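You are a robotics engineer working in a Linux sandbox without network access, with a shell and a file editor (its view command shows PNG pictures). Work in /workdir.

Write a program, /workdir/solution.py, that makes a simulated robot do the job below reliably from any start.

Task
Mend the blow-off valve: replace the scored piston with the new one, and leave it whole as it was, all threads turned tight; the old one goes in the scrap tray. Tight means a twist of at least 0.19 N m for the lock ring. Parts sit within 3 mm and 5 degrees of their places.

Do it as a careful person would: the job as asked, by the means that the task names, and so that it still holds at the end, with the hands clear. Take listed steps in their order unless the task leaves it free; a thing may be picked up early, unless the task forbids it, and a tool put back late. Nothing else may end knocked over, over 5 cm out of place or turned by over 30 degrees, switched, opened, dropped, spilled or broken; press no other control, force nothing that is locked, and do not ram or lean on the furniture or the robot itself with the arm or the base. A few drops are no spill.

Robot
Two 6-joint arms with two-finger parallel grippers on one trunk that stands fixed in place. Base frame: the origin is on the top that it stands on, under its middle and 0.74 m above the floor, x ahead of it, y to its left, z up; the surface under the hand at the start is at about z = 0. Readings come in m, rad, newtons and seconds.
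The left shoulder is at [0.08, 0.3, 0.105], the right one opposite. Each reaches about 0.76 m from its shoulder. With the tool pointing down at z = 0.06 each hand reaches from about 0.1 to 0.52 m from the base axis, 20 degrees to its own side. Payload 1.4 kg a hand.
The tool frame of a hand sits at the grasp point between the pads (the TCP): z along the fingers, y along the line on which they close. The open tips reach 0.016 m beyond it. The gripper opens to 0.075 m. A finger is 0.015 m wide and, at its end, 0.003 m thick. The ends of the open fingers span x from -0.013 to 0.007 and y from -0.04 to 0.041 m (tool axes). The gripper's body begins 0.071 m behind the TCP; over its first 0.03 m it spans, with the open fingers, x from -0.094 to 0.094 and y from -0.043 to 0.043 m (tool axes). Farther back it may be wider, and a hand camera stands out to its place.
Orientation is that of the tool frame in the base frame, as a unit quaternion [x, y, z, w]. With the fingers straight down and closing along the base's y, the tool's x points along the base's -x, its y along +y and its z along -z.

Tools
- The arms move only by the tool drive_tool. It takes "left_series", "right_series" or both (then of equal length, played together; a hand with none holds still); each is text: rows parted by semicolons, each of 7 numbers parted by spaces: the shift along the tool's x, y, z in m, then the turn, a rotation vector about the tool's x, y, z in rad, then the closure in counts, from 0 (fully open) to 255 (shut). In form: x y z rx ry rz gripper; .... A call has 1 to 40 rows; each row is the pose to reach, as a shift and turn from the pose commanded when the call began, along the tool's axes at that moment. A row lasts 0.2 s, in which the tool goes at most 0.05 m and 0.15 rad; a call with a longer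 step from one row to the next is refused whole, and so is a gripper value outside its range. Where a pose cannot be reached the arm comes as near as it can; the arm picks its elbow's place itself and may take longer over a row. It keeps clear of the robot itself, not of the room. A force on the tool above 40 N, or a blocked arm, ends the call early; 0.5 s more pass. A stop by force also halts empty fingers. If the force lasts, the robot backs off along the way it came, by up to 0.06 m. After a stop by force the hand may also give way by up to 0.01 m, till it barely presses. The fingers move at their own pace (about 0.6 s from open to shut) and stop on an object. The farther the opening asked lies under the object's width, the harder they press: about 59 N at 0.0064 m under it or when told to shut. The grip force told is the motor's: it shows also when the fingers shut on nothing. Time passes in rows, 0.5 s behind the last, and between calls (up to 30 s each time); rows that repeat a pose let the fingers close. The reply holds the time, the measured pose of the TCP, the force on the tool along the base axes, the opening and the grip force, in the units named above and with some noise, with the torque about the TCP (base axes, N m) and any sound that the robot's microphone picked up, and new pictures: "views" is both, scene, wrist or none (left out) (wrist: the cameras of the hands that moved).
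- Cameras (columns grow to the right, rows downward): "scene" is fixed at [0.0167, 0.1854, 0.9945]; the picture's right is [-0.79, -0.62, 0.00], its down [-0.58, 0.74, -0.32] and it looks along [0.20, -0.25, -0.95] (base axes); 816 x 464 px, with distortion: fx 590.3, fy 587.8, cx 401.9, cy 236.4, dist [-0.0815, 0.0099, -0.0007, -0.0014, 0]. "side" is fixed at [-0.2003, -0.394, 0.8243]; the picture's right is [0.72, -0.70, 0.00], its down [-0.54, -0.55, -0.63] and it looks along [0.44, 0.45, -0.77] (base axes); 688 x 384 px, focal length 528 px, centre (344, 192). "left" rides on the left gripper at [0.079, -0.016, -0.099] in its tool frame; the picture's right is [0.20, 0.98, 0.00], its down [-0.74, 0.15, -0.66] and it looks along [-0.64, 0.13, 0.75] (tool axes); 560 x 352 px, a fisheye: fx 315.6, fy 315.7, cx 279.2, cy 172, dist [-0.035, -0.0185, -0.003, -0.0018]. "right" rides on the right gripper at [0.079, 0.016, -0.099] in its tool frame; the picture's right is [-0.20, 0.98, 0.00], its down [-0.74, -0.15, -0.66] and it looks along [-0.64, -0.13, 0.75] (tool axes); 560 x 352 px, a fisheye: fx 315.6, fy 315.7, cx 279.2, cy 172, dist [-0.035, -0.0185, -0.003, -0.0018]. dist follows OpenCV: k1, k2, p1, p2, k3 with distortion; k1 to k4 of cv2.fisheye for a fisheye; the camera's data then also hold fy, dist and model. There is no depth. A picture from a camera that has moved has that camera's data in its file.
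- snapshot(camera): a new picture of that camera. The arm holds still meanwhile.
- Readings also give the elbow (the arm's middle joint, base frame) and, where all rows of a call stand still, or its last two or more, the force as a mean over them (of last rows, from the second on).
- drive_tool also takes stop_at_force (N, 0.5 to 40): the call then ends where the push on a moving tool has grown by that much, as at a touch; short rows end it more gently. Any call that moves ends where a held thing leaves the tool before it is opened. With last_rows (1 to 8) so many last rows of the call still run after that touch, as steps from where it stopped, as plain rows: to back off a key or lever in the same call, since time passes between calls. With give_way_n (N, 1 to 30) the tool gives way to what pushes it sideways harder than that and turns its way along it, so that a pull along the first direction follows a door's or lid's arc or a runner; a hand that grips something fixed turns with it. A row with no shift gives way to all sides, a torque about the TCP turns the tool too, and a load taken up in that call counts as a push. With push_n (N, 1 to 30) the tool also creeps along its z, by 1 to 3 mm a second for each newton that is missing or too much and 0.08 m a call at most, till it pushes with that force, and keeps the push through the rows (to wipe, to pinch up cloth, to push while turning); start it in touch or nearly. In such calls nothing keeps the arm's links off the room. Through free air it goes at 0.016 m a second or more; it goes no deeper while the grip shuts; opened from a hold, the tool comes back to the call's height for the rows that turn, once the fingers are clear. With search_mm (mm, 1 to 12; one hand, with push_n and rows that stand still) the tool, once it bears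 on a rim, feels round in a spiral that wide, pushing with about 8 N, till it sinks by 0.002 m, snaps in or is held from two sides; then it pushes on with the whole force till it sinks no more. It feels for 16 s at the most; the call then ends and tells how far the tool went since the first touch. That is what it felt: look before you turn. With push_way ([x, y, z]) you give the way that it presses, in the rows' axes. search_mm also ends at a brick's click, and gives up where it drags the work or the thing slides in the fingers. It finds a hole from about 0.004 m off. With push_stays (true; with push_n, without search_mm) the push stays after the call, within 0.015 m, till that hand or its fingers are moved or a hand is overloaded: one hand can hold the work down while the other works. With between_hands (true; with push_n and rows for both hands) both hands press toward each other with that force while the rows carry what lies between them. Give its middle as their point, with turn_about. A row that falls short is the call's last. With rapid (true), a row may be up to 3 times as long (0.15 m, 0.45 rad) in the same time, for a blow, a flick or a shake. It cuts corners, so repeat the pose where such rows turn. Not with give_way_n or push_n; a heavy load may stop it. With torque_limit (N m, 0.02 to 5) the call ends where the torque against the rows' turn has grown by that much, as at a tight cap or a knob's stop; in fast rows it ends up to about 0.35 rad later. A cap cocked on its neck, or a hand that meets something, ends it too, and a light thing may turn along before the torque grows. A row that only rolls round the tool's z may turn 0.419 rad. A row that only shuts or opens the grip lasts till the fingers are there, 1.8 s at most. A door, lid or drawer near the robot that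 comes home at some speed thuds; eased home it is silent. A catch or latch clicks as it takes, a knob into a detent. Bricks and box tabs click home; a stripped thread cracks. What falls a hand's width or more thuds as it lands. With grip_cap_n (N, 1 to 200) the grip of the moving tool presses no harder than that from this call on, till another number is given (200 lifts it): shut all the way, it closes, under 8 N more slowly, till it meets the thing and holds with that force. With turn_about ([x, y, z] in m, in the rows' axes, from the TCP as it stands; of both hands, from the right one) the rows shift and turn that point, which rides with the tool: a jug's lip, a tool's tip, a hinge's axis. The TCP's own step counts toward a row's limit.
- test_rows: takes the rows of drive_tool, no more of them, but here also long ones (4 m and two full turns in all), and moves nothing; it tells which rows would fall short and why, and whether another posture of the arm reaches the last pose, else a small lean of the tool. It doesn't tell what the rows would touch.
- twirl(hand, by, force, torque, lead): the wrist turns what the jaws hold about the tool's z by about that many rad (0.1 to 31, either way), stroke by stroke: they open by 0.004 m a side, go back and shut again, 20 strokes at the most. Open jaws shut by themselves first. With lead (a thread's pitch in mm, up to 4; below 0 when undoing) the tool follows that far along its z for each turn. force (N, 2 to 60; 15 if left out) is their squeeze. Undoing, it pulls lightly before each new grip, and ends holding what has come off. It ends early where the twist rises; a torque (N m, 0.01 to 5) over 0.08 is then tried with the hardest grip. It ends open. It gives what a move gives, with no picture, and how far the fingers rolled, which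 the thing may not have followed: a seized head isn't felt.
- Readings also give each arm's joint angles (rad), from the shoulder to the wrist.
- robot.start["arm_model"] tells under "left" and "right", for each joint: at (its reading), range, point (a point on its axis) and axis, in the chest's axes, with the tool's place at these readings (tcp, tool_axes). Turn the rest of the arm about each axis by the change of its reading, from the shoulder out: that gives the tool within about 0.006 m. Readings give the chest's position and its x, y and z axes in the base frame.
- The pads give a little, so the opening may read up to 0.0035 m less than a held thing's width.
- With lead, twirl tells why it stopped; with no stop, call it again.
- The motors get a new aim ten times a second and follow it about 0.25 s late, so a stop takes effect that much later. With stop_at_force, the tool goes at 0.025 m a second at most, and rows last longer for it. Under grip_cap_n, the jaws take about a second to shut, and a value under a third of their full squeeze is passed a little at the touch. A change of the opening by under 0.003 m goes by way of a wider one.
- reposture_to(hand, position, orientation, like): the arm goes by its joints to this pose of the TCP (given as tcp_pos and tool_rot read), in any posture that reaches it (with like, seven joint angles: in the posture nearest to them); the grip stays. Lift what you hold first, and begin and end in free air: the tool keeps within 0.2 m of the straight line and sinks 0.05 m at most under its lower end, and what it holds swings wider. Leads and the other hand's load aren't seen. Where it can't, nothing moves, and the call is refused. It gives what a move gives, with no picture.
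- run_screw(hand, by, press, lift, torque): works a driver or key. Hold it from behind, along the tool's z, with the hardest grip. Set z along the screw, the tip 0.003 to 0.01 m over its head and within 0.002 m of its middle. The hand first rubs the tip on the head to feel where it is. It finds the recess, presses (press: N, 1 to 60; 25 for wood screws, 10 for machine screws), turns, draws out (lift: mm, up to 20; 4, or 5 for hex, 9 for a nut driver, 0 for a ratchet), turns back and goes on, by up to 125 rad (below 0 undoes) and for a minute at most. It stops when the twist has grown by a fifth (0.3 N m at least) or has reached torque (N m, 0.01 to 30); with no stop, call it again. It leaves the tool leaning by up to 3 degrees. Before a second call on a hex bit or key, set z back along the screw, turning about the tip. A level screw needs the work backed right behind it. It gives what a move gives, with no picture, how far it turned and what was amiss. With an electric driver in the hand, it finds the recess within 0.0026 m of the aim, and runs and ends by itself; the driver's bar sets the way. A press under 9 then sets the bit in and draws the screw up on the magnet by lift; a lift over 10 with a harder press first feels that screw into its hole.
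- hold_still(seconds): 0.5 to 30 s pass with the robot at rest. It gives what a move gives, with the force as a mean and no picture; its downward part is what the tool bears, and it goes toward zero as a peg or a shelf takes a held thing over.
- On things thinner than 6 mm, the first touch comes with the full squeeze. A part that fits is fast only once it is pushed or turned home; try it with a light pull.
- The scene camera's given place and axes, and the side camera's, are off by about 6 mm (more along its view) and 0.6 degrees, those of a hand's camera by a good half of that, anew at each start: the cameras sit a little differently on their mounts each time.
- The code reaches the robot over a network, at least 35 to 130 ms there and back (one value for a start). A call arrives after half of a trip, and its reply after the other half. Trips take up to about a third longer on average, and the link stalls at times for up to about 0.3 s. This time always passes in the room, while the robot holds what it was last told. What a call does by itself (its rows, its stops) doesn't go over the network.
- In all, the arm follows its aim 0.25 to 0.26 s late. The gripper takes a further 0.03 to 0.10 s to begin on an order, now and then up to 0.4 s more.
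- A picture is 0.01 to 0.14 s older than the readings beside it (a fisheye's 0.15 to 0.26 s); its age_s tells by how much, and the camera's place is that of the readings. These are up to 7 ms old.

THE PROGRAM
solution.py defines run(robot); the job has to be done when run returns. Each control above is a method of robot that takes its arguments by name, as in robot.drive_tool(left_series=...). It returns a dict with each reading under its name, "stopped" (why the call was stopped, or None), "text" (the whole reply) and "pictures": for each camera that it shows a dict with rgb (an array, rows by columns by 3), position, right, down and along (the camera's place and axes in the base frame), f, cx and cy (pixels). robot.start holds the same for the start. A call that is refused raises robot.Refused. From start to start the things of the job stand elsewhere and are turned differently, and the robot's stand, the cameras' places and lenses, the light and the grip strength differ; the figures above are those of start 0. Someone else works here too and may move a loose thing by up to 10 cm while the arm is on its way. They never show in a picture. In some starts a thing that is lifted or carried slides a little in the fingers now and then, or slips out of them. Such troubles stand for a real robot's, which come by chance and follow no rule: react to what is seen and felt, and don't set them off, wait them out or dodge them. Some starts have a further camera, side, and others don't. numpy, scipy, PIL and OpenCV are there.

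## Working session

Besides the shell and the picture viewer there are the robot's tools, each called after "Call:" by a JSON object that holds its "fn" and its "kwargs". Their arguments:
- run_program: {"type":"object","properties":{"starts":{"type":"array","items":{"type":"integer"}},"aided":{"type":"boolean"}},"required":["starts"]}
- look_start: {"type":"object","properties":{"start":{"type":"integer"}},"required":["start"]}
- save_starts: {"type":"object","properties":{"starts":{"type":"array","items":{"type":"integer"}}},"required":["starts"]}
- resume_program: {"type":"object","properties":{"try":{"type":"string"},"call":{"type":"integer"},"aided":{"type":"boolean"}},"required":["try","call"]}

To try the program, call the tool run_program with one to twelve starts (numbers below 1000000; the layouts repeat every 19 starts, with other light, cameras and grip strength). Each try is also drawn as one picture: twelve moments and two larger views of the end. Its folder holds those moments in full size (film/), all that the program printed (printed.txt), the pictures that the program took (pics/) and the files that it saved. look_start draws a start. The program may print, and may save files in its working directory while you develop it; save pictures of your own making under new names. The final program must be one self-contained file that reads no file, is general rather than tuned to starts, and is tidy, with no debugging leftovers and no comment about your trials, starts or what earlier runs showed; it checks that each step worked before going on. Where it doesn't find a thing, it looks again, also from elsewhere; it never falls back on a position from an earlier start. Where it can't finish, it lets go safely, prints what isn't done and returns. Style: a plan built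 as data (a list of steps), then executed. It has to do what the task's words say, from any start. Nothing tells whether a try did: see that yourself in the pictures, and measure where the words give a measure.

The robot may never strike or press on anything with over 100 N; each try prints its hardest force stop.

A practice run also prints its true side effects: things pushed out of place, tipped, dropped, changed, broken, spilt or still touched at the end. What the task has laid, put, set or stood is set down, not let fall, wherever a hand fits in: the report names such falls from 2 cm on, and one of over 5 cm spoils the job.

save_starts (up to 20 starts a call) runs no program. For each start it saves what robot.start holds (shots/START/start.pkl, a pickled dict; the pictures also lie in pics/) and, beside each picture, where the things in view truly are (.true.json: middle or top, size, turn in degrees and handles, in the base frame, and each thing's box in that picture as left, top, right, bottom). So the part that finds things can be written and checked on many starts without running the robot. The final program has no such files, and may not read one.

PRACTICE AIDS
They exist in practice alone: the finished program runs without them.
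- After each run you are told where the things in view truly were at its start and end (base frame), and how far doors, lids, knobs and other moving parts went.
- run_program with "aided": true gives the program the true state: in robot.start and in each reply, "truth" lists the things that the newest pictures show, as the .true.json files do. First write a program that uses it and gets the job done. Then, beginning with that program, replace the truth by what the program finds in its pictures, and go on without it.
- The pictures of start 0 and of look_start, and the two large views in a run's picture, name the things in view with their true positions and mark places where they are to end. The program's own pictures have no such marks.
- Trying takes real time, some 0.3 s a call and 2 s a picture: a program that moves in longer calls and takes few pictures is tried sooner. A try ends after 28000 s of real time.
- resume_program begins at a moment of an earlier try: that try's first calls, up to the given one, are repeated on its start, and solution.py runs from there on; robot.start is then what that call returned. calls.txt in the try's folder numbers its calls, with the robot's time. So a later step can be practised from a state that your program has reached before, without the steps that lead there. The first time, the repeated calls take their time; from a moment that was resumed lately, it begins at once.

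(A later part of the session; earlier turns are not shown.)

```bash
cd /workdir; cat src/d_hand.py src/e_room.py
```

```text
# ---------------------------------------------------------------- one arm with its hand

OPEN = 0.075
BENT_ELBOW = 0.46
# Outlines of the finger next to the camera and of the other one: x, outward from the pad, z (mm).
FINGERS = np.array([
    [[5.3, 24.8, -51.0], [5.45, 7.66, -10.2], [5.4, 2.7, 17.66], [4.84, 0, 16.74], [-11.45, 0, 11.25], [-31.67, 0, -26.58]],
    [[5.88, 24.41, -51.22], [6.17, 7.1, -10.61], [6.3, 2.2, 16.12], [5.26, 0, 16.4], [-6.63, 0, 15.95], [-33.95, 0, -20.16]],
])


class Chain:
    """Forward and inverse kinematics from the robot's arm model."""

    def __init__(self, model, chest):
        used = norm(model["axis"], axis=1) > 0.5
        self.used = used
        self.rest = np.array(model["at"])[used]
        self.low, self.high = np.array(model["range"])[used].T
        self.low[2] = BENT_ELBOW
        self.points = carry(chest, np.array(model["point"])[used])
        self.axes = np.array(model["axis"])[used] @ chest[:3, :3].T
        self.axes /= norm(self.axes, axis=1, keepdims=True)
        self.tool = chest @ pose(model["tcp"], Rotation.from_matrix(np.array(model["tool_axes"]).T).as_matrix())

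    def forward(self, q):
        """The tool's pose and its Jacobian."""
        T, axes, points = np.eye(4), [], []
        for angle, axis, point in zip(q - self.rest, self.axes, self.points):
            axes.append(T[:3, :3] @ axis)
            points.append(carry(T, point))
            R = turn(angle * axis)
            T = T @ pose(point - R @ point, R)
        T = T @ self.tool
        return T, np.c_[np.cross(axes, T[:3, 3] - np.array(points)), axes].T

    def inverse(self, target):
        """Joint angles for a pose, their limits ignored; None where it is out of reach."""
        q = self.rest.copy()
        offset = target[:2, 3] - self.points[0, :2]
        bearing = np.arctan2(offset[1], offset[0])
        q[0] = bearing * self.axes[0, 2]
        q[5] = wrap(yaw_of(target) - bearing) * self.axes[5, 2]
        for _ in range(40):
            T, J = self.forward(q)
            miss = gap(target, T)
            if norm(miss) < 1e-5:
                return q
            step = np.linalg.solve(J.T @ J + 1e-5 * np.eye(6), J.T @ miss)
            q = q + step * min(1, 0.4 / abs(step).max())
        return None


class Hand:
    """Moves in true poses. What the motors read is corrected by joint offsets and a shift,
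    both learnt from the camera's fixes on the valve, and by what the last fix left over."""

    OFFSET_SPREAD = np.r_[np.array([2, 0.4, 0.4, 3.5, 2.5, 2.5]) * DEG, 0.025, 0.025, 0.015]
    JIGGLE = np.array([1, 1, -1, 1, 1, -1]) * 0.001
    MOST_SAG = np.array([0.003, 0.003, 0.006, 0.01, 0.01, 0.01])
    FIX_SPREAD = np.r_[np.array([0.7, 0.7, 0.7]) * MM, np.array([0.2, 0.2, 0.25]) * DEG]

    def __init__(self, link, name):
        self.link, self.name = link, name
        self.side = 1 if name == "left" else -1
        state = link.state
        chest = pose(state["chest position"], np.array(state["chest axes"]).T)
        self.chain = Chain(state["arm_model"][name], chest)
        self.base = self.chain.points[0] * [1, 1, 0]
        self.mount = inv(self.read()) @ View(state["pictures"][name]).T
        self.closure, self.aim, self.sag = 0, self.read(), np.zeros(6)
        self.offsets, self.leftover = np.zeros(9), np.zeros(6)
        self.information = np.diag(self.OFFSET_SPREAD ** -2)
        self.evidence = np.zeros(9)
        self._learn(self.read(), np.array([0.012, 0.012, 0.006, 1, 1, 1]))

    # ---- readings

    def reading(self, key):
        return self.link.state[f"{self.name}_{key}"]

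    @property
    def width(self):
        return self.reading("width")

    @property
    def empty(self):
        return self.closure < 255 or self.width < 0.003

    @property
    def joints(self):
        return np.array(self.reading("joint angles"))[self.chain.used]

    def read(self):
        return pose(self.reading("tcp_pos"), Rotation.from_quat(self.reading("tool_rot")).as_matrix())

    def _modelled(self):
        q = self.joints
        bend = self.chain.forward(q + self.offsets[:6])[0] @ inv(self.chain.forward(q)[0])
        return shifted(bend @ self.read(), self.offsets[6:])

    @property
    def T(self):
        """Where the tool truly is, as far as is known."""
        return nudge(self._modelled(), self.leftover)

    def _learn(self, true, spread):
        H = np.c_[self.chain.forward(self.joints + self.offsets[:6])[1], np.eye(6)[:, :3]]
        seen = gap(true, self._modelled()) + H @ self.offsets
        self.information += H.T / spread ** 2 @ H
        self.evidence += H.T / spread ** 2 @ seen
        self.offsets = np.linalg.solve(self.information, self.evidence)

    def fix(self, true, spread=0.0):
        self._learn(true, np.hypot(self.FIX_SPREAD, spread))
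        self.leftover = gap(true, self._modelled())

    def joints_for(self, target):
        q = self.chain.inverse(shifted(nudge(target, -self.leftover), -self.offsets[6:]))
        return None if q is None else q - self.offsets[:6]

    def slack(self, q):
        """How far (rad) each joint may still go, both as it reads and as it truly stands."""
        if q is None:
            return np.full(6, -0.1)
        both = np.array([q, q + self.offsets[:6]])
        return np.minimum(both - self.chain.low, self.chain.high - both).min(0) - 0.04

    def radius(self, T):
        return norm(T[:2, 3] - self.base[:2])

    def bearing(self, point):
        return np.arctan2(point[1] - self.base[1], point[0] - self.base[0])

    def hull(self, opening):
        """Points on the outside of the hand, in its tool frame."""
        half = opening / MM / 2
        fingers = [[x, side * y, z] for z, back, thick in ((16, -8, 3), (0, -20, 6), (-20, -35, 12), (-40, -60, 21), (-65, -94, 28))
                   for x in np.linspace(6, back, 4) for y in (half, half + thick) for side in (1, -1)]
        body = [[x, y, z] for x in (6, -44, -94) for y in (-45, 0, 45) for z in (-71, -100)]
        wrist = [[r * np.cos(a) - 44, r * np.sin(a), z] for r, z in ((35, -140), (70, -200), (70, -240)) for a in np.arange(8) * np.pi / 4]
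        camera = [[x, y * self.side, z] for x in (60, 97) for y in (-34, -16, 3) for z in (-85, -120)]
        return np.array(fingers + body + wrist + camera) * MM

    # ---- camera

    def _finger(self, which, outline):
        sign = (1 - 2 * which) * -self.side
        outline = np.array(outline) * MM
        return outline * [1, sign, 1] + [0, sign * self.width / 2, 0]

    def find_mount(self):
        """Finds where the camera sits on the hand from the outlines of the open fingers."""
        view = self.link.picture(self.name).placed(self.mount)
        edges = [line(a, b, count, 0.12) for which in (0, 1)
                 for points in [self._finger(which, FINGERS[which])]
                 for a, b, count in zip(points, points[1:], (14, 8, 2, 4, 20))]
        P, D = np.vstack([e[0] for e in edges]), np.vstack([e[1] for e in edges])
        start = search_edges(view, P, D, 24, zooms=(0.94, 0.97, 1, 1.03, 1.06))
        start = pose(carry(start, P.mean(0)) - P.mean(0))
        T, support, _ = fit_edges(view, lambda T: (carry(T, P), D @ T[:3, :3].T), start, np.eye(4),
                                  [0.004] * 3 + [0.2 * DEG] * 3, blurs=(5, 3, 2, 1.2, 0.7, 0.5))
        if support > 0.6:
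            self.mount = inv(T) @ self.mount
        return support > 0.6

    def look(self):
        view = self.link.picture(self.name).placed(self.mount)
        covered = np.zeros(view.hidden.shape, np.uint8)
        for which, finger in enumerate(FINGERS):
            for inner in [*finger[4:], [-58, 0, -70]], [[6, 0, -70]]:
                points = self._finger(which, [[6, 28, -75], [6, 27, -56], *finger[:4], *inner, [6, 0, -85]])
                border = np.vstack([line(a, b, 5, 0)[0] for a, b in zip(points, np.roll(points, -1, 0))])
                cv2.fillPoly(covered, [np.round(view.project(border)).astype(np.int32)], 1)
        covered[int(view.project([0.03, 0, -0.062])[1]):] = 1
        view.hidden = cv2.dilate(covered, np.ones((7, 7), np.uint8)) > 0
        return view.placed(self.T @ self.mount)

    # ---- motion

    def _series(self, poses):
        rows = [" ".join(f"{x:.5f}" for x in gap(T, np.eye(4))) + f" {self.closure}" for T in poses]
        return {f"{self.name}_series": ";".join(rows)}

    def reaches(self, target):
        """Whether the robot lets the hand go to a pose, a little nearer its base and up, without meeting itself."""
        if min(self.radius(target), self.radius(target @ pose(-0.2 * UP))) > 0.18:
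            return True
        bearing = self.bearing(target[:3, 3])
        way = [downward(self.base + 0.22 * heading(a) + 0.12 * UP, a) for a in np.linspace(self.bearing(self.aim[:3, 3]), bearing, 4)]
        way += [shifted(target, out * heading(bearing) + z * UP) for out, z in ((0.07, 0), (-0.008, 0), (-0.008, 0.03))]
        return "fall short" not in self.link.call("test_rows", **self._series([inv(self.aim) @ self._as_read(T) for T in way]))["text"]

    def rows(self, poses, **options):
        """Plays poses given relative to the present command."""
        reply = self.link.call("drive_tool", **self._series(poses), **options)
        stop = reply["stopped"] or "out of reach" in reply["text"] and f"the {self.name} hand fell short"
        self.aim = self.read() if stop else self.aim @ poses[-1]
        if stop:
            raise Mishap(stop)
        if self.closure == 255 and self.empty:
            raise Mishap("the fingers have shut on nothing")

    def _as_read(self, target):
        """The pose to command for a true one. Where wrist or elbow go no farther, the hand goes
        lower if it is close to the arm's base; else its tips swing outward."""
        outward = np.cross(heading(self.bearing(target[:3, 3])), UP)
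        relief = np.r_[0, 0, -0.25, 0, 0, 0] if self.radius(target) < 0.16 else np.r_[0, 0, 0, outward]
        for _ in range(25):
            q = self.joints_for(target)
            lack = -self.slack(q)[2:4].min()
            if lack <= 0:
                return nudge(self.chain.forward(q)[0], self.sag)
            target = nudge(target, min(lack + 0.003, 0.05) * relief)
        raise Mishap(f"the {self.name} hand cannot reach {np.round(target[:3, 3], 2)}")

    def follow(self, targets, step=0.025, jiggle=False):
        """Commands a line through true poses, on from the last command. A jiggle at its end
        shakes the joints out of their friction, so that they land where they are told."""
        path = [self.aim]
        for target in targets:
            start, way = path[-1], gap(self._as_read(target), path[-1])
            count = int(max(1, np.ceil(norm(way[:3]) / step), np.ceil(norm(way[3:]) / 0.14)))
            path += [nudge(start, way * (i + 1) / count) for i in range(count)]
        end = path[-1]
        if jiggle:
            q = self.chain.inverse(end)
            path += [self.chain.forward(q + swing * self.JIGGLE)[0] for swing in (16, -12, 8, -4)]
        path = path[1:] + [end]
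        for first in range(0, len(path), 40):
            self.rows([inv(self.aim) @ T for T in path[first:first + 40]])

    def settle(self, *targets, within=1.5 * MM, **options):
        """Lands on the last target, in free air. What the arm sags under its command is made up for."""
        for _ in range(3):
            self.follow(targets, jiggle=True, **options)
            targets, miss = targets[-1:], gap(targets[-1], self.T)
            self.sag = np.clip(0.2 * self.sag + 0.8 * gap(self.aim, self.read()), -self.MOST_SAG, self.MOST_SAG)
            if norm(miss[:2]) < within and abs(miss[2]) < 1.5 * within:
                return True
        return False

    def jaws(self, width, **options):
        self.closure = int(np.clip(round(255 * (1 - width / OPEN)), 0, 255))
        self.rows([np.eye(4)], **options)


class Link:
    """The robot, with its newest readings."""

    def __init__(self, robot):
        self.robot, self.state = robot, dict(robot.start)

    def call(self, name, **arguments):
        try:
            reply = getattr(self.robot, name)(**arguments)
        except self.robot.Refused as refusal:
            raise Mishap(str(refusal))
        self.state.update({key: value for key, value in reply.items() if key != "pictures"})
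        return reply

    def picture(self, camera):
        return View(self.call("snapshot", camera=camera)["pictures"][camera])


# ---------------------------------------------------------------- what stands where

class Block:
    """An obstacle: a box whose upright edges are rounded outward by `radius`."""

    def __init__(self, T, half, radius=0.0):
        self.inverse, self.half, self.radius = inv(T), np.array(half), radius

    def distance(self, points):
        q = abs(carry(self.inverse, points)) - self.half
        across = norm(np.maximum(q[..., :2], 0), axis=-1) + np.minimum(q[..., :2].max(-1), 0) - self.radius
        return np.hypot(np.maximum(across, 0), np.maximum(q[..., 2], 0)) + np.minimum(np.maximum(across, q[..., 2]), 0)


def post(point, radius, height):
    return Block(pose([point[0], point[1], 0]), (0, 0, height), radius)


class Bench:
    """Where things were last seen."""

    LEAFLET_LEAN, LEAFLET_HEIGHT = 27 * DEG, 0.3

    def __init__(self, bases):
        self.bases = bases
        self.valve = self.tray = self.leaflet = None
        self.stack = [OLD_PISTON, SPRING, SEAT, DOME, RING]
        self.loose = {}

    @property
    def axis(self):
        return self.valve[:3, 3]

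    @property
    def top(self):
        return max([0.062] + [part.home + part.height for part in self.stack])

    def on_valve(self, part, lift=0.0):
        return shifted(self.valve, (part.home + lift) * UP)

    def bodies(self, but=None):
        return ([(part.shape, self.on_valve(part)) for part in self.stack if part is not but]
                + [(part.shape, T) for part, T in self.loose.items() if part is not but])

    def obstacles(self, but=()):
        blocks = [post((0, 0), 0.055, 0.08), post((0, 0), 0.04, 0.6)]
        for base in self.bases:
            blocks += [post(base, 0.045, 0.15), Block(pose(base), (0.04, 0.105, 0.012))]
        if self.valve is not None:
            blocks.append(Block(self.valve, (0.05, 0.065, 0.016)))
            if "valve" not in but:
                blocks += [post(self.axis, 0.029, self.top), Block(self.valve, (0.053, 0.017, 0.05))]
        if self.tray is not None and "tray" not in but:
            blocks.append(Block(self.tray, (0.066, 0.051, 0.03)))
        if self.leaflet is not None:
            a, b = self.leaflet
            R = turn(np.arctan2(a[0] - b[0], b[1] - a[1]) * UP) @ turn([0, self.LEAFLET_LEAN, 0])
            face = pose(np.r_[(a + b) / 2, 0], R) @ pose([0.1, 0, 0])
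            blocks.append(Block(face, (0.1, norm(a - b) / 2, self.LEAFLET_HEIGHT)))
        return blocks + [Block(T @ pose(part.height / 2 * UP), (0, 0, part.height / 2), part.radius)
                         for part, T in self.loose.items() if part not in but]

    def open_ground(self, point):
        """Whether a point lies where the hands work and nothing known stands."""
        return (point[0] > 0.03 and min(norm(point - base) for base in self.bases) < 0.56
                and Block(self.valve, (0.05, 0.065, 0.016)).distance(point) > 0
                and all(norm((point - part.foot(T))[:2]) > 0.022 for part, T in self.loose.items()))

    def in_tray(self, part):
        return part in self.loose and Block(self.tray, (0.055, 0.04, 0.03)).distance(part.foot(self.loose[part])) < 0

    def clearance(self, hull, poses, but=()):
        points = np.vstack([carry(T, hull) for T in poses])
        return min(block.distance(points).min() for block in self.obstacles(but))
```

```bash
cd /workdir; sed -n 1,330p src/f_job.py
```

```text
# ---------------------------------------------------------------- the job

CRUISE = 0.155
SWING = 1.4                 # half a stroke on the lock ring
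SQUEEZE = 35
INSET = 0.0015              # a part is gripped this far toward the broad side of the fingers
RISING, TIGHT, AT_STOP = 0.22, 0.3, 0.55        # twist as read, with the joints' friction in it (N m)
LEANS = (0, -0.15, 0.3, 0.55)
BACK, FORTH = -0.72, 0.78   # the hand's utmost leans close to the table
FAIR = 0.3

Stance = namedtuple("Stance", "score yaw lean")


def gripping(part, T, yaw, lean=0.0):
    """The hand's pose for gripping a part that rests at T: upright, on its side or upside down."""
    height, inset = [(part.grip, INSET), (max(0.02, part.girth / 2 + 0.006), 0.015 * np.sin(lean)),
                     (0.02, 0.0085 * np.sin(lean))][quarters(T)]
    return downward(part.foot(T) + height * UP - inset * heading(yaw), yaw, lean)


def overlooking(point, yaw, lean):
    """The hand's pose for a first look at a part that is to be gripped so."""
    return downward(point - (0.015 + 0.06 * max(lean, 0)) * heading(yaw) + 0.11 * UP, yaw)


def opening(width):
    return min(OPEN, width + 0.022)


def grips(hand, T, leans=(0,)):
    """The yaws and leans at which a hand may grip a part that rests at T."""
    yaws = top_way(T) + np.array([0, np.pi]) if quarters(T) == 1 else hand.bearing(T[:3, 3]) + np.linspace(-1.8, 1.8, 13)
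    return [(yaw, lean) for lean in leans for yaw in yaws]


def righting_grips(hand, T):
    """The grips from which a fallen part can be given a quarter turn toward upright."""
    return [(top_way(T), BACK), (top_way(T) + np.pi, FORTH)] if quarters(T) == 1 else grips(hand, T, (BACK, FORTH))


class Job:
    def __init__(self, robot):
        self.link = Link(robot)
        self.hands = [Hand(self.link, name) for name in ("left", "right")]
        self.bench = Bench([hand.base for hand in self.hands])
        self.hand = self.main = self.held = self.hold = self.gripped = None
        self.trained = set()

    # ---- getting about

    def travel(self, target, but=()):
        """Up to the cruising height, round the arm's base by the clearest arc, and down to the target."""
        hand = self.hand
        height = max(CRUISE, self.bench.top + 0.012 + self.overhang)

        def polar(T):
            bearing = hand.bearing(T[:3, 3])
            return np.array([hand.radius(T), bearing, wrap(yaw_of(T) - bearing)])

        def arc(limit):
            a, b = polar(hand.T), polar(target)
            corners = [a, np.r_[np.clip(a[0], 0.17, limit), a[1:]], np.r_[np.clip(b[0], 0.17, limit), b[1:]], b]
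            steps = [p + (q - p) * t for p, q in zip(corners, corners[1:])
                     for t in np.linspace(0, 1, 1 + int(np.ceil(abs((q - p) / [0.03, 0.1, 0.14]).max())))[1:]]
            return [downward(hand.base + r * heading(bearing) + height * UP, bearing + roll) for r, bearing, roll in [a, *steps]]

        path = max((arc(limit) for limit in (1, 0.32, 0.28, 0.24, 0.2)),
                   key=lambda path: min(self.bench.clearance(hand.hull(hand.width), path, but), 0.02))
        hand.settle(*path, target, within=0.004)

    def rise(self, z):
        self.hand.follow([at_height(self.hand.T, z)], step=0.012)

    def park(self):
        hand = self.hand
        if hand is not None:
            self.travel(downward(hand.base + 0.24 * heading(1.2 * hand.side) + CRUISE * UP, 1.2 * hand.side))
            self.hand = None

    def switch(self, hand):
        if hand is not self.hand:
            self.park()
            self.hand = hand

    def use(self, hand):
        self.switch(hand)
        if hand.name not in self.trained:
            self.train()

    def stance(self, hand, point, width, choices, poses, but, lift=0.03):
        """The best choice of yaw and lean for work over a point; `poses` gives the hand's lowest poses
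        for a choice. Its score is 1 at most; below 0 it cannot be done."""
        bearing, hull, best = hand.bearing(point), hand.hull(opening(width)), Stance(-99.0, 0.0, 0.0)
        least = min(abs(lean) for _, lean in choices)
        for cost, yaw, lean in sorted((0.1 * abs(wrap(yaw - bearing)) + 0.4 * np.sqrt(abs(lean) - least), yaw, lean)
                                      for yaw, lean in choices):
            if best.score < 1 - cost:
                low = poses(yaw, lean)
                room = self.bench.clearance(hull, [*low, *(shifted(T, lift * UP) for T in low), overlooking(point, yaw, lean)], but)
                slack = min(hand.slack(hand.joints_for(T)).min() for T in low)
                score = min(1, room / 0.02, slack / 0.1) - cost
                if score > best.score:
                    best = max(best, Stance(score if score < 0 or all(map(hand.reaches, low)) else -1.0, yaw, lean))
        return best

    def stance_at(self, hand, part, T, choices=None, but=(), lift=0.03):
        """The best way for a hand to grip a part that rests at T."""
        return self.stance(hand, part.foot(T), part.span(T), choices or grips(hand, T),
                           lambda yaw, lean: [gripping(part, T, yaw, lean)], [part, *but], lift)

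    def stance_at_valve(self, hand, part):
        return self.stance_at(hand, part, self.bench.on_valve(part), but=["valve"], lift=part.gates[0] - part.home)

    def stance_down(self, point, but=()):
        """The best way to set the held part down. If it is to lie, it must lie well for being stood up."""
        hand, part, tilt = self.hand, self.held, self.tilt

        def poses(yaw, _):
            T = part.resting(point, yaw, tilt)
            return [T @ inv(self.hold)] + [gripping(part, T, yaw, BACK if tilt > 0 else FORTH)] * (quarters(T) == 1)

        return self.stance(hand, point, hand.width, grips(hand, pose(point), [self.lean - tilt]), poses, but)

    def best_hand(self, part, point, but=()):
        """The hand that does best both at the valve and at a point, and how well."""
        scores = [min(self.stance_at_valve(hand, part).score, self.stance_at(hand, part, pose(point), but=but).score) for hand in self.hands]
        return max(zip(self.hands, scores), key=lambda pair: pair[1] + 0.2 * (pair[0] is self.hand))

    def free_spot(self, hands):
        """The place nearest the valve where the held part can be set down and these hands can get at it."""
        bench, part = self.bench, self.held
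        grid = np.array([[x, y, 0] for x in np.arange(0.08, 0.45, 0.015) for y in np.arange(-0.55, 0.55, 0.015)])
        room = np.min([block.distance(grid) for block in bench.obstacles()], 0) - part.radius
        cost = norm(grid - bench.axis, axis=1) + 6 * np.maximum(0.065 - room, 0)
        for hand in hands:
            cost += 4 * np.maximum(abs(norm(grid - hand.base, axis=1) - 0.265) - 0.075, 0)
        order = [i for i in np.argsort(cost) if room[i] > 0.02][:40]
        for least in 0.85, 0.5, 0.1:
            for i in order:
                if all(self.stance_at(h, part, pose(grid[i])).score > least for h in hands) and self.stance_down(grid[i]).score > least - 0.15:
                    return grid[i]
        raise Trouble(f"there is no room for the {part.name}")

    # ---- seeing

    def views(self):
        """Pictures of the bench: from the fixed cameras, then from the hands all round their reach."""
        self.park()
        for camera in "scene", "side", "scene":
            if camera in self.link.state["pictures"]:
                yield self.link.picture(camera)
        for hand in self.hands:
            self.switch(hand)
            for bearing, roll in (0.6, 0), (0, 0), (-0.6, 0), (-1.2, 0), (-1.0, -0.9), (-0.2, -1.5), (-0.8, 1.5):
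                self.travel(downward(hand.base + 0.2 * heading(bearing * hand.side) + CRUISE * UP, (bearing + roll) * hand.side))
                yield hand.look()

    def search(self, name, find):
        for view in self.views():
            found = find(view)
            if found is not None:
                return found
        raise Trouble(f"the {name} is nowhere to be seen")

    def locate(self, part):
        """Finds a part that is not in the fingers: in its place on the valve, or on the table."""
        bench = self.bench
        bench.loose.pop(part, None)
        if part in bench.stack or self.hand is not None and norm(self.hand.T[:2, 3] - bench.axis[:2]) < 0.06:
            self.use(self.main)
            self.travel(downward(bench.axis + CRUISE * UP, self.stance_at_valve(self.hand, part).yaw), ["valve"])
            view = self.look()
            bench.stack = [other for other in bench.stack if other is not part]
            if self.lift_of(part, view) is not None:
                bench.stack.append(part)
                return
        bench.loose[part] = self.search(part.name, lambda view: find_part(view, part, bench.open_ground, bench.bodies()))

    def train(self):
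        """Learns where a hand truly is by looking at the valve from several sides."""
        hand, point = self.hand, self.bench.axis
        bearing, mounted, fixes = hand.bearing(point), False, 0
        hand.jaws(OPEN)
        for back, roll, z in (0.08, 0, 0.155), (0.075, 0.9, 0.14), (0.075, -0.9, 0.14), (0.05, 0, 0.155):
            target = downward(point - back * heading(bearing + roll) + z * UP, bearing + roll)
            if fixes and self.bench.clearance(hand.hull(OPEN), [target]) < 0.015:
                continue
            self.travel(target)
            mounted = mounted or hand.find_mount()
            fixes += self.look(wide=not fixes, must=False) is not None
        if not fixes:
            raise Mishap(f"the {hand.name} hand's camera does not find the valve")
        self.trained.add(hand.name)

    def look(self, wide=False, must=True):
        """A hand's picture at the valve; it corrects the hand's pose and that of what it holds."""
        hand, bench = self.hand, self.bench
        for wide in wide, True:
            view = hand.look()
            others = bench.bodies()
            if self.held:
                self.check_hold(view)
                others.append((self.held.shape, hand.T @ self.hold))
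            if wide:
                T, support, _ = fit_shape(view, WHOLE if RING in bench.stack else BODY, bench.valve, [0.02] * 3 + [0.1] * 3,
                                          others, reach=70, turns=(-0.07, 0, 0.07), zooms=(0.92, 1, 1.08))
            else:
                T, support, _ = fit_shape(view, BODY, bench.valve, [0.003] * 3 + [0.01] * 3, others, reach=10)
            if support > 0.5:
                hand.fix(bench.valve @ inv(T) @ hand.T)
                return view.placed(hand.T @ hand.mount)
        if must:
            raise Mishap("the valve is not where it should be")
        return None

    def check_hold(self, view):
        """The first picture of a grip tells how far ahead the part sits, later ones whether it has slid."""
        view = view.placed(self.hand.mount)
        others = [(shape, inv(self.hand.T) @ T) for shape, T in [(BODY, self.bench.valve), *self.bench.bodies()]]
        if self.gripped is None:
            T, support, _ = fit_shape(view, self.held.shape, self.hold, [0.003, 0.001, 0.001, 0.01, 0.02, 1e-3], others)
            self.gripped = self.hold = T if support > 0.65 else self.hold
            return
        T, support = find_hold(view, self.held, self.gripped, others)
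        if support > 0.5 and norm(gap(T, self.gripped)[:3]) > 0.004:
            self.gripped = self.hold = T
        elif support > 0.65:
            self.hold = T

    @property
    def lean(self):
        """How far the fingers lean against what they hold."""
        return np.arctan2(-self.hold[0, 2], -self.hold[2, 2])

    @property
    def tilt(self):
        """The tilt at which the held part is set down: as nearly upright as the hand can lean."""
        left = np.sign(self.lean) * ((abs(self.lean) + 0.5) // (np.pi / 2)) * np.pi / 2
        return self.lean - np.clip(self.lean - left, BACK, FORTH)

    @property
    def overhang(self):
        """How far the held part reaches below the upright hand's grasp point."""
        return self.hold[2, 3] + self.held.depth(self.lean) if self.held else 0.0

    @property
    def slid(self):
        return self.hold[2, 3] - self.held.grip > 0.005 or abs(self.lean) > 5 * DEG

    def lift_of(self, part, view):
        """How far above its place on the valve a part is seen to sit; None if it does not sit there."""
        bench = self.bench
        others = [(BODY, bench.valve), *bench.bodies(but=part)]
        T, support, _ = max((fit_shape(view, part.shape, bench.on_valve(part, lift), [0.001, 0.001, 0.003, 0.03, 0.03, 1e-3], others)
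                             for lift in (0, 0.004)), key=lambda fit: fit[1])
        miss = gap(T, bench.on_valve(part))
        if support > 0.5 and norm(miss[:2]) < 0.003 and tilt_of(T) < 4 * DEG and -0.004 < miss[2] < part.rest + 0.003:
            return miss[2]
        return None

    def check_tray(self, view):
        part = self.held or OLD_PISTON
        T = self.hand.T @ self.hold if self.held else self.bench.loose[part]
        tray, support, _ = fit_shape(view, TRAY, self.bench.tray, [0.01, 0.01, 0.003, 0.01, 0.01, 0.05], [(part.shape, T)], reach=30)
        if support < 0.55 or norm(tray[:2, 3] - part.foot(T)[:2]) > 0.025:
            self.bench.tray = None
            raise Mishap("the scrap tray is not where it should be")

    def line_up(self, target, within):
        """Brings the hand to a pose at the valve, by sight. `target` gives the pose after each look."""
        for _ in range(3):
            self.hand.settle(target(), within=1.5 * within, step=0.012)
            self.look()
            miss = gap(target(), self.hand.T)
            if norm(miss[:2]) < within and abs(miss[2]) < 2 * within:
                break

    # ---- gripping and letting go

    def grip(self, part, T):
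        """Shuts the fingers on a part that rests at T."""
        hand = self.hand
        hand.jaws(0, grip_cap_n=SQUEEZE)
        if not -0.004 < hand.width - part.span(T) < 0.002:
            raise Mishap(f"the fingers did not close on the {part.name}")
        self.held, self.hold, self.gripped = part, inv(hand.T) @ T, None
        self.hold = pose(self.hold[:3, 3] * [1, 0, 1], turn([0, self.lean, 0]) @ UPRIGHT)

    def release(self):
        self.held = None
        self.hand.jaws(opening(self.hand.width))

    def placing(self, point, yaw, tilt=0.0):
        """The hand's pose that puts the held part on a point."""
        return self.held.resting(point, yaw, tilt) @ inv(self.hold)

    def touch_down(self, target):
        """Lowers the hand to the target, or as far as it takes for what it holds to bear on something.
        The soft arm presses by a few newtons only. Returns how far above the target the hand has stopped."""
        hand, floor = self.hand, target[2, 3] - 0.005
        for _ in range(14):
            z = hand.T[2, 3]
            goal = max(z - 0.011, min(floor, z - 0.005))
            hand.follow([at_height(target, goal)], step=0.004, jiggle=True)
            if hand.T[2, 3] > goal + 0.003 and z - hand.T[2, 3] < (0.001 if hand.T[2, 3] > target[2, 3] + 0.002 else 1):
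                break
        return hand.T[2, 3] - target[2, 3]

    def ease(self, target):
        """Takes the push off, so that the hand stays where it is when it lets go."""
        self.hand.follow([at_height(target, self.hand.T[2, 3] - 0.002)])

    # ---- at the table

    def pick_up(self, part, hand, choices):
        """Tells whether it did: it leaves a part that turns out to rest otherwise than was thought."""
        self.use(hand)
        bench = self.bench
        planned = T = bench.loose[part]
        stance = self.stance_at(hand, part, T, choices)
        self.travel(overlooking(part.foot(T), stance.yaw, stance.lean))
        hand.jaws(opening(part.span(T)))
        for _ in range(6):
            T = bench.loose[part] = find_again(hand.look(), part, T, bench.bodies(but=part))
            if T[:3, 2] @ planned[:3, 2] < 0.96:
                return False
            target = gripping(part, T, stance.yaw + wrap(top_way(T) - top_way(planned)) * (quarters(T) == 1), stance.lean)
            miss, hover = gap(target, hand.T), part.top(T) + 0.025
            if norm(miss[:3]) < 0.002:
```

```bash
cd /workdir; sed -n 330,620p src/f_job.py
```

```text
            if norm(miss[:3]) < 0.002:
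                break
            if norm(miss[:2]) > 0.005:
                self.rise(max(hand.T[2, 3], hover))
                target = at_height(target, hover)
            hand.settle(target, step=0.012)
        self.grip(part, part.settled(T))
        del bench.loose[part]
        self.check_hold(hand.look())
        self.rise(hand.T[2, 3] + 0.025)
        return True

    def set_down(self, point, in_tray=False):
        hand, part, bench = self.hand, self.held, self.bench
        but = ["tray"] * in_tray
        _, yaw, lean = self.stance_down(point, but)

        def above(z):
            return self.placing(point + z * UP, yaw, self.tilt)

        self.travel(above(0.04), but)
        view = hand.look()
        self.check_hold(view)
        if in_tray:
            self.check_tray(view)
        hand.follow([above(0.006)], step=0.008)
        if self.touch_down(above(0)) > 0.008:
            self.check_hold(hand.look())
            if self.touch_down(above(0)) > 0.008:
                raise Mishap(f"something is in the way of the {part.name}")
        self.ease(above(0))
        T = bench.loose[part] = part.settled(hand.T @ self.hold)
        self.release()
        hand.follow([at_height(hand.T, part.top(T) + 0.03), overlooking(point, yaw, lean)], step=0.012)
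        view = hand.look()
        bench.loose[part] = find_again(view, part, T, bench.bodies(but=part))
        if in_tray:
            self.check_tray(view)

    # ---- at the valve

    def take_off(self, part, hand):
        self.use(hand)
        bench = self.bench
        yaw = hand.bearing(bench.axis) - SWING if part is RING else self.stance_at_valve(hand, part).yaw
        self.travel(gripping(part, pose(bench.axis + (part.gates[0] + 0.005) * UP), yaw), ["valve"])
        hand.jaws(opening(part.width))
        view = self.look()
        if part is RING:
            self.unscrew(part, self.ring_lift(view))
        else:
            self.line_up(lambda: gripping(part, bench.on_valve(part), yaw), 0.0012)
            self.grip(part, bench.on_valve(part))
        bench.stack.remove(part)
        self.look()
        yaw = yaw_of(hand.T)
        hand.follow([self.placing(bench.axis + (part.gates[0] + 0.008) * UP, yaw)], step=0.005)
        self.look()
        if self.slid:
            self.lower_in(part, yaw)
            raise Mishap(f"the {part.name} slid in the fingers")

    def lower_in(self, part, yaw):
        """Lowers the held part into its place, feeling round for it if need be, and lets go."""
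        hand, bench = self.hand, self.bench
        for z in part.gates:
            if z < (hand.T @ self.hold)[2, 3] + 0.004:
                self.line_up(lambda: self.placing(bench.axis + z * UP, yaw), 0.0008)
        for radius in 0, 0.002, 0.004:
            seated = self.placing(bench.axis + (part.home + part.rest) * UP, yaw)
            if radius:
                hand.follow([shifted(at_height(seated, hand.T[2, 3] - 0.005), radius * heading(a)) for a in np.arange(17) * np.pi / 8])
            self.touch_down(seated)
            self.look()
            if (hand.T @ self.hold)[2, 3] < part.home + part.rest + 0.0022:
                break
        else:
            raise Mishap(f"the {part.name} does not go into its place")
        self.ease(seated)
        self.release()
        bench.stack.append(part)
        self.rise(part.home + part.height + 0.03)
        if self.lift_of(part, self.look()) is None:
            raise Mishap(f"the {part.name} does not sit in its place")

    def ring_lift(self, view):
        return np.clip(self.lift_of(RING, view) or 0, 0, RING.rest)

    def on_ring(self, roll, lift):
        return gripping(RING, self.bench.on_valve(RING, lift), self.hand.bearing(self.bench.axis) + roll)

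    def regrip_ring(self, roll, lift):
        """Swings the open hand round to a roll and grips the ring."""
        now = wrap(yaw_of(self.hand.T) - self.hand.bearing(self.bench.axis))
        if abs(now - roll) > 0.5:
            self.hand.follow([self.on_ring(r, lift + 0.002) for r in np.linspace(now, roll, 22)])
        self.line_up(lambda: self.on_ring(roll, lift), 0.0012)
        self.grip(RING, self.bench.on_valve(RING, lift))

    def unscrew(self, ring, lift):
        """Turns the ring stroke by stroke, till it comes along with a light pull."""
        hand, gain = self.hand, PITCH * SWING / np.pi
        for _ in range(16):
            self.regrip_ring(-SWING, lift)
            hand.follow([self.on_ring(SWING * (2 * t - 1), lift + gain * t) for t in np.linspace(0, 1, 22)[1:]])
            lift = min(lift + gain, ring.rest)
            low = hand.T[2, 3]
            hand.follow([self.on_ring(SWING, lift + 0.016)], step=0.004)
            if hand.T[2, 3] - low > 0.005:
                return
            hand.follow([self.on_ring(SWING, lift)], step=0.008)
            self.release()
        raise Trouble("the lock ring does not come off")

    def tighten(self, ring, lift):
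        """Turns the ring down in short steps, and shorter ones once the twist rises, till it is at its stop."""
        hand, twists = self.hand, [0.0]
        for _ in range(16):
            self.regrip_ring(SWING, lift)
            roll, floor = SWING, hand.T[2, 3] - ring.home - ring.grip - 0.003
            while roll > 0.01 - SWING:
                steps = np.array([0.07] if max(twists[-2:]) > RISING else [0.14, 0.28])
                hand.follow([self.on_ring(r, floor) for r in roll - steps])
                roll -= steps[-1]
                twists.append(hand.reading("ft_torque")[2])
                if twists[-1] > AT_STOP and twists[-2] > RISING or min(twists[-8:]) > TIGHT:
                    self.release()
                    return
            lift = max(0, lift - PITCH * SWING / np.pi)
            self.release()
        raise Mishap("the lock ring does not come tight")

    # ---- the steps of the plan

    def survey(self, new_part):
        """Takes both arms out of the way and finds the valve, the tray, the leaflet and the new part."""
        bench = self.bench
        for hand in self.hands:
            self.hand, T = hand, hand.T
            hand.follow([shifted(T, (0.22 - hand.radius(T)) * heading(hand.bearing(T[:3, 3])) + 0.02 * UP)])
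            self.park()
        for view in self.views():
            for name, find in ("valve", find_valve), ("tray", find_tray), ("leaflet", find_leaflet):
                if getattr(bench, name) is None:
                    setattr(bench, name, find(view))
            if bench.valve is not None and bench.tray is not None and (bench.leaflet is not None or view.fisheye):
                break
        else:
            raise Trouble("the valve or the scrap tray is nowhere to be seen")
        self.main = min(self.hands, key=lambda hand: norm(hand.base - bench.axis))
        self.locate(new_part)

    def lay_aside(self, part):
        if part in self.bench.stack:
            self.take_off(part, self.main)
            self.set_down(self.free_spot([self.main]))

    def scrap(self, part):
        if self.bench.in_tray(part):
            return
        point = self.bench.tray[:3, 3] + TRAY_FLOOR * UP
        hand, score = self.best_hand(part, point, ["tray"])
        if part in self.bench.stack and score > FAIR:
            self.take_off(part, hand)
        else:
            self.lay_aside(part)
            self.fetch(part, max(self.hands, key=lambda hand: self.stance_at(hand, part, pose(point), but=["tray"]).score))
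        self.set_down(point, in_tray=True)

    def fetch(self, part, hand):
        """Picks a part up with this hand, fingers upright. If it has fallen over or stands badly
        for that, it is first turned or moved, by whichever hand gets at it best."""

        def best(options):
            return max(((self.stance_at(h, part, T, choices).score, h, choices) for h, choices in options), key=lambda option: option[0])

        for patience in range(8, 0, -1):
            T = self.bench.loose[part]
            score, mover, choices = best([(h, righting_grips(h, T)) for h in self.hands] if quarters(T) else [(hand, grips(hand, T))])
            if score < FAIR and patience > 3:
                other = best([(h, grips(h, T, LEANS)) for h in self.hands])
                if other[0] > score + 0.1:
                    score, mover, choices = other
            if self.pick_up(part, mover, choices):
                if mover is hand and abs(self.lean) < 0.1:
                    return
                self.set_down(self.free_spot({mover, hand}))
        raise Mishap(f"the {part.name} will not stand where it can be picked up")

    def put_on(self, part):
        bench = self.bench
        if part not in bench.stack:
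            hand, score = self.best_hand(part, part.foot(bench.loose[part]))
            self.fetch(part, hand if score > FAIR else self.main)
            yaw = self.stance_at_valve(self.hand, part).yaw
            self.travel(self.placing(bench.axis + (part.gates[0] + 0.012) * UP, yaw), ["valve"])
            self.look()
            if self.slid:
                raise Mishap(f"the {part.name} slid in the fingers")
            self.lower_in(part, yaw)

    def screw_on(self, ring):
        self.put_on(ring)
        self.use(self.main)
        self.travel(self.on_ring(SWING, 0.075), ["valve"])
        self.hand.jaws(OPEN)
        self.tighten(ring, self.ring_lift(self.look()))
        self.rise(CRUISE)
        lift = self.lift_of(ring, self.look())
        if lift is None or lift > 0.002:
            self.lay_aside(ring)
            raise Mishap("the lock ring was not home")

    def withdraw(self, _):
        self.park()

    # ---- after a mishap

    def free_hand(self):
        """Stands what the hand carries on a free spot, or else just opens it. Tells if it stood something."""
        hand = self.hand
        if self.held and self.held not in self.bench.stack and not hand.empty:
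            self.rise(max(hand.T[2, 3], self.bench.top + 0.012 + self.overhang))
            self.set_down(self.free_spot([hand]))
            return True
        if hand is not None and hand.closure == 255:
            self.held = None
            hand.jaws(max(hand.width + 0.015, 0.035))
        return False

    def recover(self, part):
        if self.main is not None:
            if not self.free_hand():
                self.locate(part)
            if self.bench.tray is None:
                self.bench.tray = self.search("scrap tray", find_tray)


PLAN = [
    ("survey", NEW_PISTON),
    ("lay_aside", RING),
    ("lay_aside", DOME),
    ("lay_aside", SEAT),
    ("lay_aside", SPRING),
    ("scrap", OLD_PISTON),
    ("put_on", NEW_PISTON),
    ("put_on", SPRING),
    ("put_on", SEAT),
    ("put_on", DOME),
    ("screw_on", RING),
    ("withdraw", RING),
]
ATTEMPTS = 6


def carry_out(job, action, part):
    for attempt in range(ATTEMPTS):
        try:
            if attempt:
                job.recover(part)
            return getattr(job, action)(part)
        except Mishap as mishap:
            print(f"{action} ({part.name}): {mishap}")
    raise Trouble(f"{ATTEMPTS} attempts failed")


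def run(robot):
    job = Job(robot)
    for index, step in enumerate(PLAN):
        try:
            carry_out(job, *step)
        except Trouble as trouble:
            print(f"Giving up: {trouble}. Not done:", ", ".join(f"{action} ({part.name})" for action, part in PLAN[index:]))
            for tidy in job.free_hand, job.free_hand, job.park:
                try:
                    tidy()
                except Trouble as trouble:
                    print(f"While letting go: {trouble}")
            return
    print("The valve is whole again with the new piston; the scored one is in the scrap tray.")
```

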